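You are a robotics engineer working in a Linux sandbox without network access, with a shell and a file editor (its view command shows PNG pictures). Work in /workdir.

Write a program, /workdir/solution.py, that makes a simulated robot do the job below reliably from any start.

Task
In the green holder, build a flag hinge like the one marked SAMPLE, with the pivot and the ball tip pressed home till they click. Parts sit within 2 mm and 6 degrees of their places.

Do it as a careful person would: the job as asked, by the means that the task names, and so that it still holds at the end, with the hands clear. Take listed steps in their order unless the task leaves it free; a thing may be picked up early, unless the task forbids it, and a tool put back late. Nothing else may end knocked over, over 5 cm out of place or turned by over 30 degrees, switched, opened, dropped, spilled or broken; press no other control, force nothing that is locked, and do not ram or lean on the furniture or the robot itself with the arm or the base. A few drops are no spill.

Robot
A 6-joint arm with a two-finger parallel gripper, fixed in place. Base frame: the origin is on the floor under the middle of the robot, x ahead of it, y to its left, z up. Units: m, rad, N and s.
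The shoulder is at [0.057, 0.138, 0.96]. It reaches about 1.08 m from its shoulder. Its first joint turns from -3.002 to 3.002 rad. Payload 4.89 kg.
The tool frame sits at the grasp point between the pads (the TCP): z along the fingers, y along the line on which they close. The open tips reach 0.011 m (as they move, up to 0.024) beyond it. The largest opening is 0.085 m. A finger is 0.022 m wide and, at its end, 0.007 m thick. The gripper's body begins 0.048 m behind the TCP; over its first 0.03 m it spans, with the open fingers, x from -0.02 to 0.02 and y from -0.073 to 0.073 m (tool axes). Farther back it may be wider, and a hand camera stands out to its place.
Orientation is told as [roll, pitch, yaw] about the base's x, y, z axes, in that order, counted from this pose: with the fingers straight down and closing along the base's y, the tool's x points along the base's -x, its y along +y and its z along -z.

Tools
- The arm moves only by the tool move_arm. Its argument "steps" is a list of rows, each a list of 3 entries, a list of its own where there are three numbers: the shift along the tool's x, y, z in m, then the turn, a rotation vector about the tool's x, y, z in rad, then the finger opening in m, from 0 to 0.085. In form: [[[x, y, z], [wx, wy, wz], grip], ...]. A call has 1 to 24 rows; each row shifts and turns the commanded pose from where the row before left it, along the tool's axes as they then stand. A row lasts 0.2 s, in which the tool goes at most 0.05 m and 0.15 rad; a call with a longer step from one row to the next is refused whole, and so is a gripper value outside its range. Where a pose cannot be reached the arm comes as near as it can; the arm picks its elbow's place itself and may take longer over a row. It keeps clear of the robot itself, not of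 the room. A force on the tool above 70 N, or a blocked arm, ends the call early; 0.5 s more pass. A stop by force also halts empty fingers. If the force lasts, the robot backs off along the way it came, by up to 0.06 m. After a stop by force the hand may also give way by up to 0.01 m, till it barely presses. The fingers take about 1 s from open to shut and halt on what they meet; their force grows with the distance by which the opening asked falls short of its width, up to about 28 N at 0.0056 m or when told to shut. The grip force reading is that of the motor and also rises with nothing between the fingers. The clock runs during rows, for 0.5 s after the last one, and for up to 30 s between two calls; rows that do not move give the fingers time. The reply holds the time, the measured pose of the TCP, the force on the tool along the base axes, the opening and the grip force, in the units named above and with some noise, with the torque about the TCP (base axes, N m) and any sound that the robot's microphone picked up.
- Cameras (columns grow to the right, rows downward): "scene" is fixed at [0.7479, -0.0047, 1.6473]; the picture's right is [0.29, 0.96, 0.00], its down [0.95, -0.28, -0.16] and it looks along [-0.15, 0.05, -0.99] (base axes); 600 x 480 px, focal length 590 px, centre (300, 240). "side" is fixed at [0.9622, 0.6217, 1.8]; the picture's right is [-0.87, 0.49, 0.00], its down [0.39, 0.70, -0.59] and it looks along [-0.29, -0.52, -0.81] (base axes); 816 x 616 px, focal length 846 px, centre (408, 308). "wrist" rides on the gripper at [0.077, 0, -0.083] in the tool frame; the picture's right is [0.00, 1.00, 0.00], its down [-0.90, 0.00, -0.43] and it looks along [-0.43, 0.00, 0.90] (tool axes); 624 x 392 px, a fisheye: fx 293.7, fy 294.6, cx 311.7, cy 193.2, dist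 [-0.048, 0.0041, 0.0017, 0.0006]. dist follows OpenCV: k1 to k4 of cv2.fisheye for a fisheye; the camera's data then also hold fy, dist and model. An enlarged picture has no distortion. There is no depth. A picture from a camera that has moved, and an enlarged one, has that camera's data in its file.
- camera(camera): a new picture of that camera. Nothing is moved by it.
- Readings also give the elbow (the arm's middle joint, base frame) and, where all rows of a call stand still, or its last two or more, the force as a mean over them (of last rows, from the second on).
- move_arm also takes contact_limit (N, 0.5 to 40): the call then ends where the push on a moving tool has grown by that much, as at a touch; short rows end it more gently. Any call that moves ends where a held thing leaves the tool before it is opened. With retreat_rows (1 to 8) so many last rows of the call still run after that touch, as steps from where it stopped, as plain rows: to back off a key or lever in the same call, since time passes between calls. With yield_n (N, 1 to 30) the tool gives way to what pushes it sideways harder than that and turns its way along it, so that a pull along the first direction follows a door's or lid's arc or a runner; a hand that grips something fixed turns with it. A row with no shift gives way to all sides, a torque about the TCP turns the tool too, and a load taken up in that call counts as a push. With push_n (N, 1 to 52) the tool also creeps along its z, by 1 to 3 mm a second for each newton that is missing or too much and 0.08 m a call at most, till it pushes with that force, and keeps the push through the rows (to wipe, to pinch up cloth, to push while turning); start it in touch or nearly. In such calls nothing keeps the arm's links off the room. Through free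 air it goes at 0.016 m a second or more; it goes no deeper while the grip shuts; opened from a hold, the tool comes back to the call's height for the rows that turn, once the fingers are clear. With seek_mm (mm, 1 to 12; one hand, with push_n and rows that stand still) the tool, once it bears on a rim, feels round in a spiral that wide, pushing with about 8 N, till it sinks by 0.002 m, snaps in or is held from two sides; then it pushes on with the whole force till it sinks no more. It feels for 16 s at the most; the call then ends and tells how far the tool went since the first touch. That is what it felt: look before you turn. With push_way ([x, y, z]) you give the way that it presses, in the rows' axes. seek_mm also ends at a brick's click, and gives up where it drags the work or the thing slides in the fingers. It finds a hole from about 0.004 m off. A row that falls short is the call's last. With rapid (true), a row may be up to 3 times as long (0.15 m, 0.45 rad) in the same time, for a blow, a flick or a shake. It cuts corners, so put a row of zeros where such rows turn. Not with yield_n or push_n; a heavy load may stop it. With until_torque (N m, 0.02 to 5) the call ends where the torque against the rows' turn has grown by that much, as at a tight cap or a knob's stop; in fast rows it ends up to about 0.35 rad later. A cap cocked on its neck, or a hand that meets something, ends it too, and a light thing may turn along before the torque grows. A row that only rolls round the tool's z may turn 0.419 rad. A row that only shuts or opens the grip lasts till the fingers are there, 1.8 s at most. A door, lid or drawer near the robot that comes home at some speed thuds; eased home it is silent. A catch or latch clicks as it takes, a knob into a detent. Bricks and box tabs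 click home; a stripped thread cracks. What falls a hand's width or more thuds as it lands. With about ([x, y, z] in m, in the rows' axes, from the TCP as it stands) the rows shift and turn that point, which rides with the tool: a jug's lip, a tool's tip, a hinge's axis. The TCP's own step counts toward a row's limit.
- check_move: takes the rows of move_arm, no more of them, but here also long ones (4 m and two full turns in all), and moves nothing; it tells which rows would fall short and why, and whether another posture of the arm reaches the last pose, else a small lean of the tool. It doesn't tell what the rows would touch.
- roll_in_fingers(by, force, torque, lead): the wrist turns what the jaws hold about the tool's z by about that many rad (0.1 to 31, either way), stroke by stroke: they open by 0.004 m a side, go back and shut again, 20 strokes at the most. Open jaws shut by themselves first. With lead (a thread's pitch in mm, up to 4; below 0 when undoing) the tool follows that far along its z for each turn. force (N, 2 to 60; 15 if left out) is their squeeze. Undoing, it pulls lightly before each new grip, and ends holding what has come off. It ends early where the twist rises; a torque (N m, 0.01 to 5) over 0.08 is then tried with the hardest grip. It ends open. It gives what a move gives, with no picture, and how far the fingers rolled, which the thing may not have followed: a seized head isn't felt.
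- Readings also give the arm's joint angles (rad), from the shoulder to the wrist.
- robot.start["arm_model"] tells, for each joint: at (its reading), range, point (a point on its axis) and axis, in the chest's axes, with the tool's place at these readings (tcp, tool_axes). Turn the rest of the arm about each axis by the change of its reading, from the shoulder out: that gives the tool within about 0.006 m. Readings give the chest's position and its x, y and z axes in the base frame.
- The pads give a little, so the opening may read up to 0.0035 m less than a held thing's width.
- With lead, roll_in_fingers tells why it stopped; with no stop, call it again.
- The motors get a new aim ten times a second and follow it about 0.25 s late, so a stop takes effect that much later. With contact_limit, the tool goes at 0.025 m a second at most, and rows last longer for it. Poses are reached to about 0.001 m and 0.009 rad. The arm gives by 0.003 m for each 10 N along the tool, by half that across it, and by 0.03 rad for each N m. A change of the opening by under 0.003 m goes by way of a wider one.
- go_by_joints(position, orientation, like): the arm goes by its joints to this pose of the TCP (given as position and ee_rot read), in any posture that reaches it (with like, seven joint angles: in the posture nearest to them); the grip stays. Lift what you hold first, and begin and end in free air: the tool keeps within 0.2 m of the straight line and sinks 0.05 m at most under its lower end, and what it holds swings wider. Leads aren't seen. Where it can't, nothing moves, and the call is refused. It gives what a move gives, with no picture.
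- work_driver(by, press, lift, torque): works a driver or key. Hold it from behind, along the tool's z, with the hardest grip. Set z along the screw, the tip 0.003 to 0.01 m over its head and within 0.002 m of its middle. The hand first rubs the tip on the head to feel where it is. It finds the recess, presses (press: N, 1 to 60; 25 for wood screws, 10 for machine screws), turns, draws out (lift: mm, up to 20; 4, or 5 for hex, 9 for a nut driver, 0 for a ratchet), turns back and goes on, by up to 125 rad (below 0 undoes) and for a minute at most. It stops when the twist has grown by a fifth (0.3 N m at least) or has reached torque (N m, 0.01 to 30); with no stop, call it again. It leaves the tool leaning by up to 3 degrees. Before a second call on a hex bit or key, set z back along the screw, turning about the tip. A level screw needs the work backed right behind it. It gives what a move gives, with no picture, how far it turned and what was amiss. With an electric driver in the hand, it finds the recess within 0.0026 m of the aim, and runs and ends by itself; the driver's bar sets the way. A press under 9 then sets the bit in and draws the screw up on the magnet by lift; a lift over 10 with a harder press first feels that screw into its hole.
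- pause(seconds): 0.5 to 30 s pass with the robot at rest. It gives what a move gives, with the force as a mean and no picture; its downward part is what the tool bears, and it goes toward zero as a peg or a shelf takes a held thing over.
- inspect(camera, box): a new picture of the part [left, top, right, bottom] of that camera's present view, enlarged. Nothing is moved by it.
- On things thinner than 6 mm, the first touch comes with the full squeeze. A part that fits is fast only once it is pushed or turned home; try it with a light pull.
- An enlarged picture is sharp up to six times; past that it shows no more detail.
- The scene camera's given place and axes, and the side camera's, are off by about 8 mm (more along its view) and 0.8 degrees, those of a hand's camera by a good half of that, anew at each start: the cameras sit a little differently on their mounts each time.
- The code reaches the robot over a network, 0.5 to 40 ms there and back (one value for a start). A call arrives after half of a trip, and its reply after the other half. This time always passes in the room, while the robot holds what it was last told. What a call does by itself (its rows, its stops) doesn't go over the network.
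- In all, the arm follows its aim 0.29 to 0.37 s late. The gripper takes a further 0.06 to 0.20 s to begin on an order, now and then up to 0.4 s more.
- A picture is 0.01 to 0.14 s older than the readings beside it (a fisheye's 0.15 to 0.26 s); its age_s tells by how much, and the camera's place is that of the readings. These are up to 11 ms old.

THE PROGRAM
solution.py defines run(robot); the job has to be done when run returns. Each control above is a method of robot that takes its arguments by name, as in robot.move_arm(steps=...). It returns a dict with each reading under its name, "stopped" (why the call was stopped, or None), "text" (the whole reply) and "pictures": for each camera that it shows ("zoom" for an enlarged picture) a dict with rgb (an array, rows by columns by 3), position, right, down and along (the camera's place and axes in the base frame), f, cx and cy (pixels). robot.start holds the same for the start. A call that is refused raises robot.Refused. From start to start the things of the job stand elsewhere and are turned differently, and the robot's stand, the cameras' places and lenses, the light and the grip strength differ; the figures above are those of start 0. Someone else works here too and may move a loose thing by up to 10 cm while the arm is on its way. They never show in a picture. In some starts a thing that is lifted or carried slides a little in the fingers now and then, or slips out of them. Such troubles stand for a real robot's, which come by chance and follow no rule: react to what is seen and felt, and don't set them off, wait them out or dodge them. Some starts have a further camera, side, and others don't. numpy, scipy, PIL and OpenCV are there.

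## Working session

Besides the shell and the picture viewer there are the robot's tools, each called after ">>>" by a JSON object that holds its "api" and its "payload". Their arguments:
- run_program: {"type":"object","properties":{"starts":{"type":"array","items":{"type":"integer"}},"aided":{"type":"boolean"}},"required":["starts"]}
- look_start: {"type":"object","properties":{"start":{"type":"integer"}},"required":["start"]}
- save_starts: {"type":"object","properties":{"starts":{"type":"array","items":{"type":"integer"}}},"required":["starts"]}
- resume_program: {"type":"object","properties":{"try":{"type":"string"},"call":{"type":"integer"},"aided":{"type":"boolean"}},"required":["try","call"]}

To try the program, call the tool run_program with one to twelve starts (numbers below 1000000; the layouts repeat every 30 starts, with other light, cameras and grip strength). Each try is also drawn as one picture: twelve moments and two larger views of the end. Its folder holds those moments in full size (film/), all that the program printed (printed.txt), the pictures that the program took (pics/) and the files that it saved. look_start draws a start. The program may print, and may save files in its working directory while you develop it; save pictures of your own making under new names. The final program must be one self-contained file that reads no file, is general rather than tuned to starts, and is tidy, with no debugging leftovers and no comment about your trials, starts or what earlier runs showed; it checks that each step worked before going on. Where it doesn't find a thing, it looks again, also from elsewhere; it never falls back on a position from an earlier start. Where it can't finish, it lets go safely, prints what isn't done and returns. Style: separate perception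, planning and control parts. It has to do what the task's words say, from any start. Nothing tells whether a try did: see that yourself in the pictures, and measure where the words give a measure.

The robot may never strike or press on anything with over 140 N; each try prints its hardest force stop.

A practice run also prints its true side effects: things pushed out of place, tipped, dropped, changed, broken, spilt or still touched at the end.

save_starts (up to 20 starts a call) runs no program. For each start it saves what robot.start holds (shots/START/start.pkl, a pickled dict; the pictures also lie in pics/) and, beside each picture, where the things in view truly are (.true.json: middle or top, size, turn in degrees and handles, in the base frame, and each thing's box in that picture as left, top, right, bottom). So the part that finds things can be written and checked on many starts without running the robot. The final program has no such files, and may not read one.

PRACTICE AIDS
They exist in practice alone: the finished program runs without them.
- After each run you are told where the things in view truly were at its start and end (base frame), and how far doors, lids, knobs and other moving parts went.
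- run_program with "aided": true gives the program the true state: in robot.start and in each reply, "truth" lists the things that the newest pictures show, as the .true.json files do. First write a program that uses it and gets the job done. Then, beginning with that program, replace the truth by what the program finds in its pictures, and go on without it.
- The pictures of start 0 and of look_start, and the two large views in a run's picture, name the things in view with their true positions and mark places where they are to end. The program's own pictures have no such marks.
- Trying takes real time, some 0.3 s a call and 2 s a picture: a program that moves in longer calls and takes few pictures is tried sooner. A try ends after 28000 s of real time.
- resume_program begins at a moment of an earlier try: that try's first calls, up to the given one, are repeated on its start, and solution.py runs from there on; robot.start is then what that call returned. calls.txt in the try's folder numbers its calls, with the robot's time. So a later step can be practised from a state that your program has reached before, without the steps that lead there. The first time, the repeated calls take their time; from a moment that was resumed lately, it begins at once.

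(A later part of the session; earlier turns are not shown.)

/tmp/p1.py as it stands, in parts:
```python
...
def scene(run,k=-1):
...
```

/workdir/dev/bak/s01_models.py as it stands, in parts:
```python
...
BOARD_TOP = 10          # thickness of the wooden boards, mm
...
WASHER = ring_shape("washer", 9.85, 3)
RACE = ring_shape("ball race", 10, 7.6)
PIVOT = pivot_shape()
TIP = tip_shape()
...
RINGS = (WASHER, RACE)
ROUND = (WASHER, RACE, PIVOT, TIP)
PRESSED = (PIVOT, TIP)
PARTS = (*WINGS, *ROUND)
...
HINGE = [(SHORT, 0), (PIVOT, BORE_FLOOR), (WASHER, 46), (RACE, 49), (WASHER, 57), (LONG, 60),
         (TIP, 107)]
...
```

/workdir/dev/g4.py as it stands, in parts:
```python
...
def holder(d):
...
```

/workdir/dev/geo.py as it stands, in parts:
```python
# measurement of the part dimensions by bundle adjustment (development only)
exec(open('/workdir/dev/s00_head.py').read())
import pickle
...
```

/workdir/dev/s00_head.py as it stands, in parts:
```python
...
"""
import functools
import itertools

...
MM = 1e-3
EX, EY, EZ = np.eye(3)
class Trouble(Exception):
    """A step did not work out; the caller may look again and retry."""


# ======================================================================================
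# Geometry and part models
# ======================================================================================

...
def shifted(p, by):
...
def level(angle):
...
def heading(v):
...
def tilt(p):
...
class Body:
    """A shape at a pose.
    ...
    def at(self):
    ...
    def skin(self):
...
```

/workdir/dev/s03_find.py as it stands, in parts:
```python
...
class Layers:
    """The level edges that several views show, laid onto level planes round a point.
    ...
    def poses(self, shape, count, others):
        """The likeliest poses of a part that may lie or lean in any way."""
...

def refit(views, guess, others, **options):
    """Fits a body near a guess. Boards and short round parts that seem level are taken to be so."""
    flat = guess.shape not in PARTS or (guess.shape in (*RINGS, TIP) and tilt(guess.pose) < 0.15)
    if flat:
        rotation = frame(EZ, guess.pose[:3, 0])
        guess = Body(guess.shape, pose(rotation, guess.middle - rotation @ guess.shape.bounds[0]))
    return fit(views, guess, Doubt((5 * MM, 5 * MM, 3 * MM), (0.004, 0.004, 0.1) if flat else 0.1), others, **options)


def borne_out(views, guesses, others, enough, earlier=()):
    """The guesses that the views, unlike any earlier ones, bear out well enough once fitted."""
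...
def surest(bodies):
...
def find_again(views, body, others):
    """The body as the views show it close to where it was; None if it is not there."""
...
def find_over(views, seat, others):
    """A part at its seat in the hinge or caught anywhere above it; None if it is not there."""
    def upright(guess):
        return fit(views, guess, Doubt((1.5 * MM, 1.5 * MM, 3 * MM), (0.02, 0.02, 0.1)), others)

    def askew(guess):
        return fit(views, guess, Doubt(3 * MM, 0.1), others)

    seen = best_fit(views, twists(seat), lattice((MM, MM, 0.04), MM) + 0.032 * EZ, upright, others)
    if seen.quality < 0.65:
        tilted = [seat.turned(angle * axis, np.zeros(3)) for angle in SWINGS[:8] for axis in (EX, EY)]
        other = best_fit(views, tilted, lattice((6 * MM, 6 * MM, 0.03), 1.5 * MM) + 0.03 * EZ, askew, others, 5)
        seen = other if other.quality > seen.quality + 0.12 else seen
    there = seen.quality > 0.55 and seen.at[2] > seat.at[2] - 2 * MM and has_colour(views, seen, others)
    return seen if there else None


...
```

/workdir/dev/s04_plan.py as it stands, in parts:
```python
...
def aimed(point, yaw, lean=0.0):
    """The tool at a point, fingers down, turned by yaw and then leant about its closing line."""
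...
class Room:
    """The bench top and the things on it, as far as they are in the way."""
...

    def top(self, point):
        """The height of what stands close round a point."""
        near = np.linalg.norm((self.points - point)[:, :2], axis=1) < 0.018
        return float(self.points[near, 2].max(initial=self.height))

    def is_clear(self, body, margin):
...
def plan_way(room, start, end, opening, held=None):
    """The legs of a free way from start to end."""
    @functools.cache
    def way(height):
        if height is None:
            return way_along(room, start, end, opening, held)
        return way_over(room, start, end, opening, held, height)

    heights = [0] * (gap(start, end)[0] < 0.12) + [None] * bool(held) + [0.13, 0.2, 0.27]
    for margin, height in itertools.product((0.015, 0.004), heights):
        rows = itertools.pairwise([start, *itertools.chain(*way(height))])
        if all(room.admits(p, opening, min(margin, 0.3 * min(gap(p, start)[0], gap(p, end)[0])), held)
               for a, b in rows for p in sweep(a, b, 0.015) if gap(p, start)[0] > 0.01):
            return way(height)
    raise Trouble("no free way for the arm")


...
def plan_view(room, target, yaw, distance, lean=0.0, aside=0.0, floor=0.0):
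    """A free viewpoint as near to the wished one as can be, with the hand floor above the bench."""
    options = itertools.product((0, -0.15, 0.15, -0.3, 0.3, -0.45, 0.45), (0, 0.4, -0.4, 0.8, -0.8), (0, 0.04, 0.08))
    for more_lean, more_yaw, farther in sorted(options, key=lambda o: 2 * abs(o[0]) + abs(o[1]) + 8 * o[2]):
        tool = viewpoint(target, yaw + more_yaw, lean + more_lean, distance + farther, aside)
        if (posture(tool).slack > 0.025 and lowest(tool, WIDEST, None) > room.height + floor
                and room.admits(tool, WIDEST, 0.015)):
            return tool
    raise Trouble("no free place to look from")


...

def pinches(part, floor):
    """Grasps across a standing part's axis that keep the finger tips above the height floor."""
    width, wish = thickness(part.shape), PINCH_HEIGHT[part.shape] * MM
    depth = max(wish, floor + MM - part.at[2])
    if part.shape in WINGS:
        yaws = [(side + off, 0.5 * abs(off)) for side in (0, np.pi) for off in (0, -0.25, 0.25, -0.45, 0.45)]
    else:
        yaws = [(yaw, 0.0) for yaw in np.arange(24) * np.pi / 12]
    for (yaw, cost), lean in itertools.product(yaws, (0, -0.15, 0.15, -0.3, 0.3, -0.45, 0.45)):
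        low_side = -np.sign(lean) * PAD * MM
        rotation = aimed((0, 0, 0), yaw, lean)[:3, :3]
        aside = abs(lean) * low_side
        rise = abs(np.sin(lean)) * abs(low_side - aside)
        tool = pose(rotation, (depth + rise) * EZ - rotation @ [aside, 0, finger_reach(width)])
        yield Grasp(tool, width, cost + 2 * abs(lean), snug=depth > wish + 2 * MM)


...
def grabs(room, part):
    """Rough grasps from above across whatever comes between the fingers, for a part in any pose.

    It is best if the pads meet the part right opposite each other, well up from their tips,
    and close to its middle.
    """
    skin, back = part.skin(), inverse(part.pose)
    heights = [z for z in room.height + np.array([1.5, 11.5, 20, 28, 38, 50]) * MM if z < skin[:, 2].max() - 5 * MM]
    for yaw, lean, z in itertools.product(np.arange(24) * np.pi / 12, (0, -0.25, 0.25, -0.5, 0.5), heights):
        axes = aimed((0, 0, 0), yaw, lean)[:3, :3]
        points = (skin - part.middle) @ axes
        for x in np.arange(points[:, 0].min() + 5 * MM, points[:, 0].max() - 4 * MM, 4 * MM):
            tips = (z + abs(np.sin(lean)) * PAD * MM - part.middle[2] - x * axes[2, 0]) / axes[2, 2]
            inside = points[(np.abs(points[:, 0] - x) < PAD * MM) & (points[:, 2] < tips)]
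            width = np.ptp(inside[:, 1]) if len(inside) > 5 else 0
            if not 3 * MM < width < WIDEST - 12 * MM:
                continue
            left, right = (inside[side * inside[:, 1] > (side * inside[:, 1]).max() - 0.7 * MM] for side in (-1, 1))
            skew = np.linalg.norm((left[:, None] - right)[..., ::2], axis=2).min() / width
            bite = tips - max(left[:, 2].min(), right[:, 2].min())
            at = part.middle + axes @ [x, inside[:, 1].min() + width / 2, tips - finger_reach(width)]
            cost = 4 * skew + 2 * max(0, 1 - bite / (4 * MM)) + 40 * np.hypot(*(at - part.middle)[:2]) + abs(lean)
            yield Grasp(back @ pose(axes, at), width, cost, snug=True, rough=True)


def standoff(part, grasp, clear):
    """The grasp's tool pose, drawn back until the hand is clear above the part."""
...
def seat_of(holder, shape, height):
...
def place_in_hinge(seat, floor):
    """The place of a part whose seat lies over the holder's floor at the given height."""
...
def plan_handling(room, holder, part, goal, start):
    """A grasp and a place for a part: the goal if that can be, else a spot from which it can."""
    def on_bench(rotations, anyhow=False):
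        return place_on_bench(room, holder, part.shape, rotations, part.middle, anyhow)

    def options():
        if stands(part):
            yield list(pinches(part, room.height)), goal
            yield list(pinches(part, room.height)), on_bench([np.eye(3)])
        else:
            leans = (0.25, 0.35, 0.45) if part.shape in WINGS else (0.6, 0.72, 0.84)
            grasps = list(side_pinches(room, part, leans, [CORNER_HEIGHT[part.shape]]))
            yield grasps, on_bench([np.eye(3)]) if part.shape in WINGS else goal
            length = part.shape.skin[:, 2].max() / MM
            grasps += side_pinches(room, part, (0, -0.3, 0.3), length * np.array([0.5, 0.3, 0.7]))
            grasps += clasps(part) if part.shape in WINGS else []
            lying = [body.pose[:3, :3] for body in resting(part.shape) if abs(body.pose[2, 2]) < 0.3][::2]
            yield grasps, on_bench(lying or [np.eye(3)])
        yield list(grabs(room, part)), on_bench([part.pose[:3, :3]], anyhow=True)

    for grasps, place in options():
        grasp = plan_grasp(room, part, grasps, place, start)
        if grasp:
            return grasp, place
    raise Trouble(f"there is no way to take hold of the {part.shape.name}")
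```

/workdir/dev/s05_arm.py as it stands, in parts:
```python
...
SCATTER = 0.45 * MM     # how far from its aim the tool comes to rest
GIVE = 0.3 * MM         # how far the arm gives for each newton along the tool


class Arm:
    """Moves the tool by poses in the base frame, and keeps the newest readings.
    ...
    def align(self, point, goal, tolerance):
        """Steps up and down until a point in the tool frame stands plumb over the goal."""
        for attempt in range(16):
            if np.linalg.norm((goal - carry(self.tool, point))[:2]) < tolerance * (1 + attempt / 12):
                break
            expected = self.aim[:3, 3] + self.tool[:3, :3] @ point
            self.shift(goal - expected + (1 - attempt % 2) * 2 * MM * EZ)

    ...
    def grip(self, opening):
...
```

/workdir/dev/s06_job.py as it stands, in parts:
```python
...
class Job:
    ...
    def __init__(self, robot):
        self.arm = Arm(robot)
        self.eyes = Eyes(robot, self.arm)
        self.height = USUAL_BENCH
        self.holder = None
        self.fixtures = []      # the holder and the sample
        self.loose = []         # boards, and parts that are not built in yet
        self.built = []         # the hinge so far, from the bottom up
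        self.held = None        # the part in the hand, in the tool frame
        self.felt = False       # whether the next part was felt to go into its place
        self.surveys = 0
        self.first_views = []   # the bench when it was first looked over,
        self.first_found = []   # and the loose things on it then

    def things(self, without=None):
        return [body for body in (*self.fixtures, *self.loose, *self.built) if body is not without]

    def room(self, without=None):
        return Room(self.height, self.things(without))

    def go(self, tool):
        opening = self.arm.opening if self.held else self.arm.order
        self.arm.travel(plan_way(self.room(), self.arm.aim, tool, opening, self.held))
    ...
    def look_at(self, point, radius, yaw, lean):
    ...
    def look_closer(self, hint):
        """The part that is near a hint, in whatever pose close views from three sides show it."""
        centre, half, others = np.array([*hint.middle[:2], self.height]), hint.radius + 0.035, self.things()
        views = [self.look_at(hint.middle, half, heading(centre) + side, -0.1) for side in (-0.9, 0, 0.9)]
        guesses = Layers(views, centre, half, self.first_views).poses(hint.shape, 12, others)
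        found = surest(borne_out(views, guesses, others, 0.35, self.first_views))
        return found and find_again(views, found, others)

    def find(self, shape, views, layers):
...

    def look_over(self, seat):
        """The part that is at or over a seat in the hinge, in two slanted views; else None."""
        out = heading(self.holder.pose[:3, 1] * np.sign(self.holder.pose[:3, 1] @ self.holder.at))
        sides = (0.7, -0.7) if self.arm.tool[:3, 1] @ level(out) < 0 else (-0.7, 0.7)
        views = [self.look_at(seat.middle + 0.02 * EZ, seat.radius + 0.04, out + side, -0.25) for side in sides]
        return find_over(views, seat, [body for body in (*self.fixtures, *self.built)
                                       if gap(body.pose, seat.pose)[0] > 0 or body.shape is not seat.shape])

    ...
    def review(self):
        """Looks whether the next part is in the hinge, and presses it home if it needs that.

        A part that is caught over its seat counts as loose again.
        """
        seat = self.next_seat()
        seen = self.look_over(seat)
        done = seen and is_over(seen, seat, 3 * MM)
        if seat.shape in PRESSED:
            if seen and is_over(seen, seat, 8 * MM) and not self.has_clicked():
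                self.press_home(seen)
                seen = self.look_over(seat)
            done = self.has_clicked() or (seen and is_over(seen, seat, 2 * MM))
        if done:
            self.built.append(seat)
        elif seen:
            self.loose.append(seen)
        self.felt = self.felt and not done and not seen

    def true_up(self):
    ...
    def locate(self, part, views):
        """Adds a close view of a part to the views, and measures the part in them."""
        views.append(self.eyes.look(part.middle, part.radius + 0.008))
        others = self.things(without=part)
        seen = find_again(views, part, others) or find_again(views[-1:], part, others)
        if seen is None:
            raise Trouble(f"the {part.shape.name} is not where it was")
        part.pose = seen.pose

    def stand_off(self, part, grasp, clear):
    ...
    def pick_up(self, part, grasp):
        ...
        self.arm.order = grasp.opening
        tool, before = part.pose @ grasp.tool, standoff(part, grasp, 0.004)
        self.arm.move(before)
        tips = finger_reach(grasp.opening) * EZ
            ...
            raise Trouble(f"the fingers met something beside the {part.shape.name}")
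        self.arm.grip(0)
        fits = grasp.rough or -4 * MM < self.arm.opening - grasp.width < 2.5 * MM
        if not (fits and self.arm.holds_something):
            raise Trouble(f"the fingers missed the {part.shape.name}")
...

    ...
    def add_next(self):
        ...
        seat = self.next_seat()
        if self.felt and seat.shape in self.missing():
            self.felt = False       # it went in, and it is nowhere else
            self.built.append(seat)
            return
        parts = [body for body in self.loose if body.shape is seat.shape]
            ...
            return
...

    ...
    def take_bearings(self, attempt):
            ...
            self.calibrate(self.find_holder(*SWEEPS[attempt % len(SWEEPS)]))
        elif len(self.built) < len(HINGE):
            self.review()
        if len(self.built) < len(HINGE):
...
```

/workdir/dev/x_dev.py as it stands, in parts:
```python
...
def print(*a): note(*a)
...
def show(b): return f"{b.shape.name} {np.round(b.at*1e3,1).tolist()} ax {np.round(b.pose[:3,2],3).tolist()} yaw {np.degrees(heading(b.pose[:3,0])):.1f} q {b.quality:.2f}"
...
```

```bash
cd /workdir/dev; python - <<'E'
def sub(s,a,b,n=1):
    assert s.count(a)>=1,a
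    if n==1: assert s.count(a)==1,(a,s.count(a))
    return s.replace(a,b)
p='s00_head.py'; s=open(p).read()
s=sub(s,'''may look again and retry."""
''','''may look again and retry."""


class NoWay(Trouble):
    """A move could not be planned; nothing has moved."""
''')
open(p,'w').write(s)

p='s03_find.py'; s=open(p).read()
s=sub(s,"seen.at[2] > seat.at[2] - 2 * MM and","seen.at[2] > seat.at[2] - 1.7 * MM and")
open(p,'w').write(s)

p='s04_plan.py'; s=open(p).read()
s=sub(s,'''    def top(self, point):
        """The height of what stands close round a point."""
        near = np.linalg.norm((self.points - point)[:, :2], axis=1) < 0.018
        return float(self.points[near, 2].max(initial=self.height))
''','''    def top(self, point, radius=0.018, below=np.inf):
        """The height of what stands close round a point."""
        near = (np.linalg.norm((self.points - point)[:, :2], axis=1) < radius) & (self.points[:, 2] < below)
        return float(self.points[near, 2].max(initial=self.height))

    def floor(self, point):
        """The height of the bench, or of a board, under a point."""
        return self.top(point, 5 * MM, self.height + (BOARD_TOP + 4) * MM)
''')
s=sub(s,'raise Trouble("no free way','raise NoWay("no free way')
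s=sub(s,'raise Trouble("no free place','raise NoWay("no free place')
s=sub(s,'raise Trouble(f"there is no way to take','raise NoWay(f"there is no way to take')
s=sub(s,'''def pinches(part, floor):
    """Grasps across a standing part's axis that keep the finger tips above the height floor."""''','''def pinches(room, part):
    """Grasps across a standing part's axis that keep the finger tips above what it stands on."""''')
s=sub(s,"depth = max(wish, floor + MM - part.at[2])","depth = max(wish, room.floor(part.at) + MM - part.at[2])")
s=sub(s,"pinches(part, room.height)","pinches(room, part)",2)
s=sub(s,"heights = [z for z in room.height + np.array([1.5, 11.5, 20, 28, 38, 50]) * MM if z < skin[:, 2].max() - 5 * MM]",
 "heights = room.floor(part.middle) + np.array([1, 11.5, 20, 28, 38, 50]) * MM\n    heights = heights[heights < skin[:, 2].max() - 1.5 * MM]")
open(p,'w').write(s)

p='s05_arm.py'; s=open(p).read()
s=sub(s,'''        for attempt in range(16):
            if np''','''        for attempt in range(16):
            if np.linalg.norm(self.force) > TOUCH:
                raise Trouble("the hand touches something where it should be free")
            if np''')
s=sub(s,'''along the tool

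''','''along the tool
TOUCH = 5               # a force on the tool that neither a part's weight nor noise explains, N

''')
open(p,'w').write(s)

p='s06_job.py'; s=open(p).read()
s=sub(s,'''        self.felt = False       # whether the next part was felt to go into its place
''','''        self.taken = False      # whether the next part has been in the hand,
        self.felt = False       # and whether it was felt to go into its place
''')
s=sub(s,'''        views = [self.look_at(hint.middle, half, heading(centre) + side, -0.1) for side in (-0.9, 0, 0.9)]
        guesses = Layers(views, centre, half, self.first_views).poses(hint.shape, 12, others)
        found = surest(borne_out(views, guesses, others, 0.35, self.first_views))
        return found and find_again(views, found, others)
''','''        views = []
        for side in (-0.9, 0, 0.9):
            with contextlib.suppress(NoWay):
                views.append(self.look_at(hint.middle, half, heading(centre) + side, -0.1))
        if len(views) < 2:
            return None
        guesses = Layers(views, centre, half, self.first_views).poses(hint.shape, 12, others)
        found = surest(borne_out(views, guesses, others, 0.35, self.first_views))
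        found = found and find_again(views, found, others)
        return found if found and (found.shape not in SMALL or found.quality > 0.62) else None
''')
s=sub(s,'''    def look_over(self''','''    def count_in(self, seat):
        self.built.append(seat)
        self.taken = self.felt = False

    def look_over(self''')
s=sub(s,'''        if done:
            self.built.append(seat)
        elif seen:
            self.loose.append(seen)
        self.felt = self.felt and not done and not seen
''','''        if done:
            self.count_in(seat)
        elif seen:
            self.loose.append(seen)
            self.felt = False
''')
s=sub(s,'''            self.felt = False       # it went in, and it is nowhere else
            self.built.append(seat)
''','''            self.count_in(seat)     # it went in, and it is nowhere else
''')
s=sub(s,'''        elif len(self.built) < len(HINGE):
            self.review()''','''        elif self.taken:
            self.review()''')
s=sub(s,'''        part.pose = seen.pose
''','''        sunk = self.room(part).floor(seen.at) - seen.at[2] if is_flat(seen) else 0
        part.pose = shifted(seen.pose, max(sunk, 0) * EZ)
''')
s=sub(s,'''        tool, before = part.pose @ grasp.tool, standoff(part, grasp, 0.004)
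''','''        higher = max(self.room(part).top(part.middle) - part.skin()[:, 2].max(), 0)
        tool, before = part.pose @ grasp.tool, standoff(part, grasp, higher + 0.004)
''')
s=sub(s,'''        self.arm.grip(0)
        fits''','''        self.arm.grip(0)
        self.taken = True
        fits''')
open(p,'w').write(s)

p='s03_find.py'; s=open(p).read()
s=sub(s,'''def refit(views''','''def is_flat(body):
    """Whether the body is a board or a small round part that seems to stand level."""
    return body.shape not in PARTS or (body.shape in SMALL and tilt(body.pose) < 0.15)


def refit(views''')
s=sub(s,'''    """Fits a body near a guess. Boards and short round parts that seem level are taken to be so."""
    flat = guess.shape not in PARTS or (guess.shape in (*RINGS, TIP) and tilt(guess.pose) < 0.15)
''','''    """Fits a body near a guess. What seems to stand level is taken to do so."""
    flat = is_flat(guess)
''')
open(p,'w').write(s)
p='s01_models.py'; s=open(p).read()
s=sub(s,"ROUND = (WASHER, RACE, PIVOT, TIP)\n","SMALL = (*RINGS, TIP)\nROUND = (*SMALL, PIVOT)\n")
open(p,'w').write(s)
p='s00_head.py'; s=open(p).read()
s=sub(s,"import functools\n","import contextlib\nimport functools\n")
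open(p,'w').write(s)
E
grep -n "self.felt\|self.taken" s06_job.py; grep -n "not in (" x_dev.py | cut -c1-60; cat > /tmp/p5.py <<'E'
exec(open('/tmp/p1.py').read().split("if __name__")[0])
B=scene('022_start48'); part=[b for b in B if b.shape is RACE][0]; holder=B[0]; print(show(part))
room=Room(holder.at[2]-0.008,[b for b in B if b is not part])
for dz in (0,-2e-3,2e-3):
    q=Body(RACE,shifted(part.pose,dz*EZ)); q.pose=shifted(q.pose,max(0,room.floor(q.at)-q.at[2])*EZ)
    goal=place_in_hinge(seat_of(holder,RACE,49),holder.at[2]); t=time.time()
    g,p=plan_handling(room,holder,q,goal,aimed([.8,0,1.0],0)); print(p is goal,g.snug,g.rough,g.cost,time.time()-t)
E
python /tmp/p5.py
```

```text
24:        self.taken = False      # whether the next part has been in the hand,
25:        self.felt = False       # and whether it was felt to go into its place
158:        self.taken = self.felt = False
189:            self.felt = False
262:        self.taken = True
371:        if self.felt and seat.shape in self.missing():
384:        self.felt = place is goal
385:        if self.felt and seat.shape in PRESSED:
392:        if self.felt:
416:        elif self.taken:
22:                opts = " ".join(f"{k}={v}" for k, v in kw
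23:                extra = {k: v for k, v in r.items() if k 
69:for _n in [n for n in vars(Job) if n not in ("things", "r
ball race [804.5  55.7 760.7] axis [ 0.002 -0.001  1.   ] yaw -0.6 q 0.00
True True False 0.0 2.6322481632232666
True True False 0.0 2.5681886672973633
True False False 0.0 2.553006410598755
```

```bash
cd /workdir; ls dev; cat dev/mk.sh; wc -l dev/s0*.py; ls
```

```text
bak
base.py
g1.py
g2.py
g3.py
g4.py
g5.py
g6.py
geo.py
lg.sh
lib.py
mk.sh
mount0.pkl
off.py
old_job.txt
s00_head.py
s01_models.py
s02_fit.py
s03_find.py
s04_plan.py
s05_arm.py
s06_job.py
sum.sh
t1.py
t10.py
t11.py
t1b.py
t1c.py
t2.py
t3.py
t4.py
t5.py
t6.py
t7.py
t8.py
t9.py
v.py
x_board.py
x_dev.py
x_drop.py
x_e1.py
x_e2.py
x_e3.py
x_p.py
x_survey.py
x_t1.py
#!/bin/bash
# usage: mk.sh [extra files]  -> solution.py
cd /workdir/dev; cat s[0-9][0-9]_*.py "$@" > ../solution.py
  297 dev/s00_head.py
  133 dev/s01_models.py
  282 dev/s02_fit.py
  345 dev/s03_find.py
  415 dev/s04_plan.py
  119 dev/s05_arm.py
  458 dev/s06_job.py
 2049 total
dev
pics
runs
shots
solution.py
start0
```

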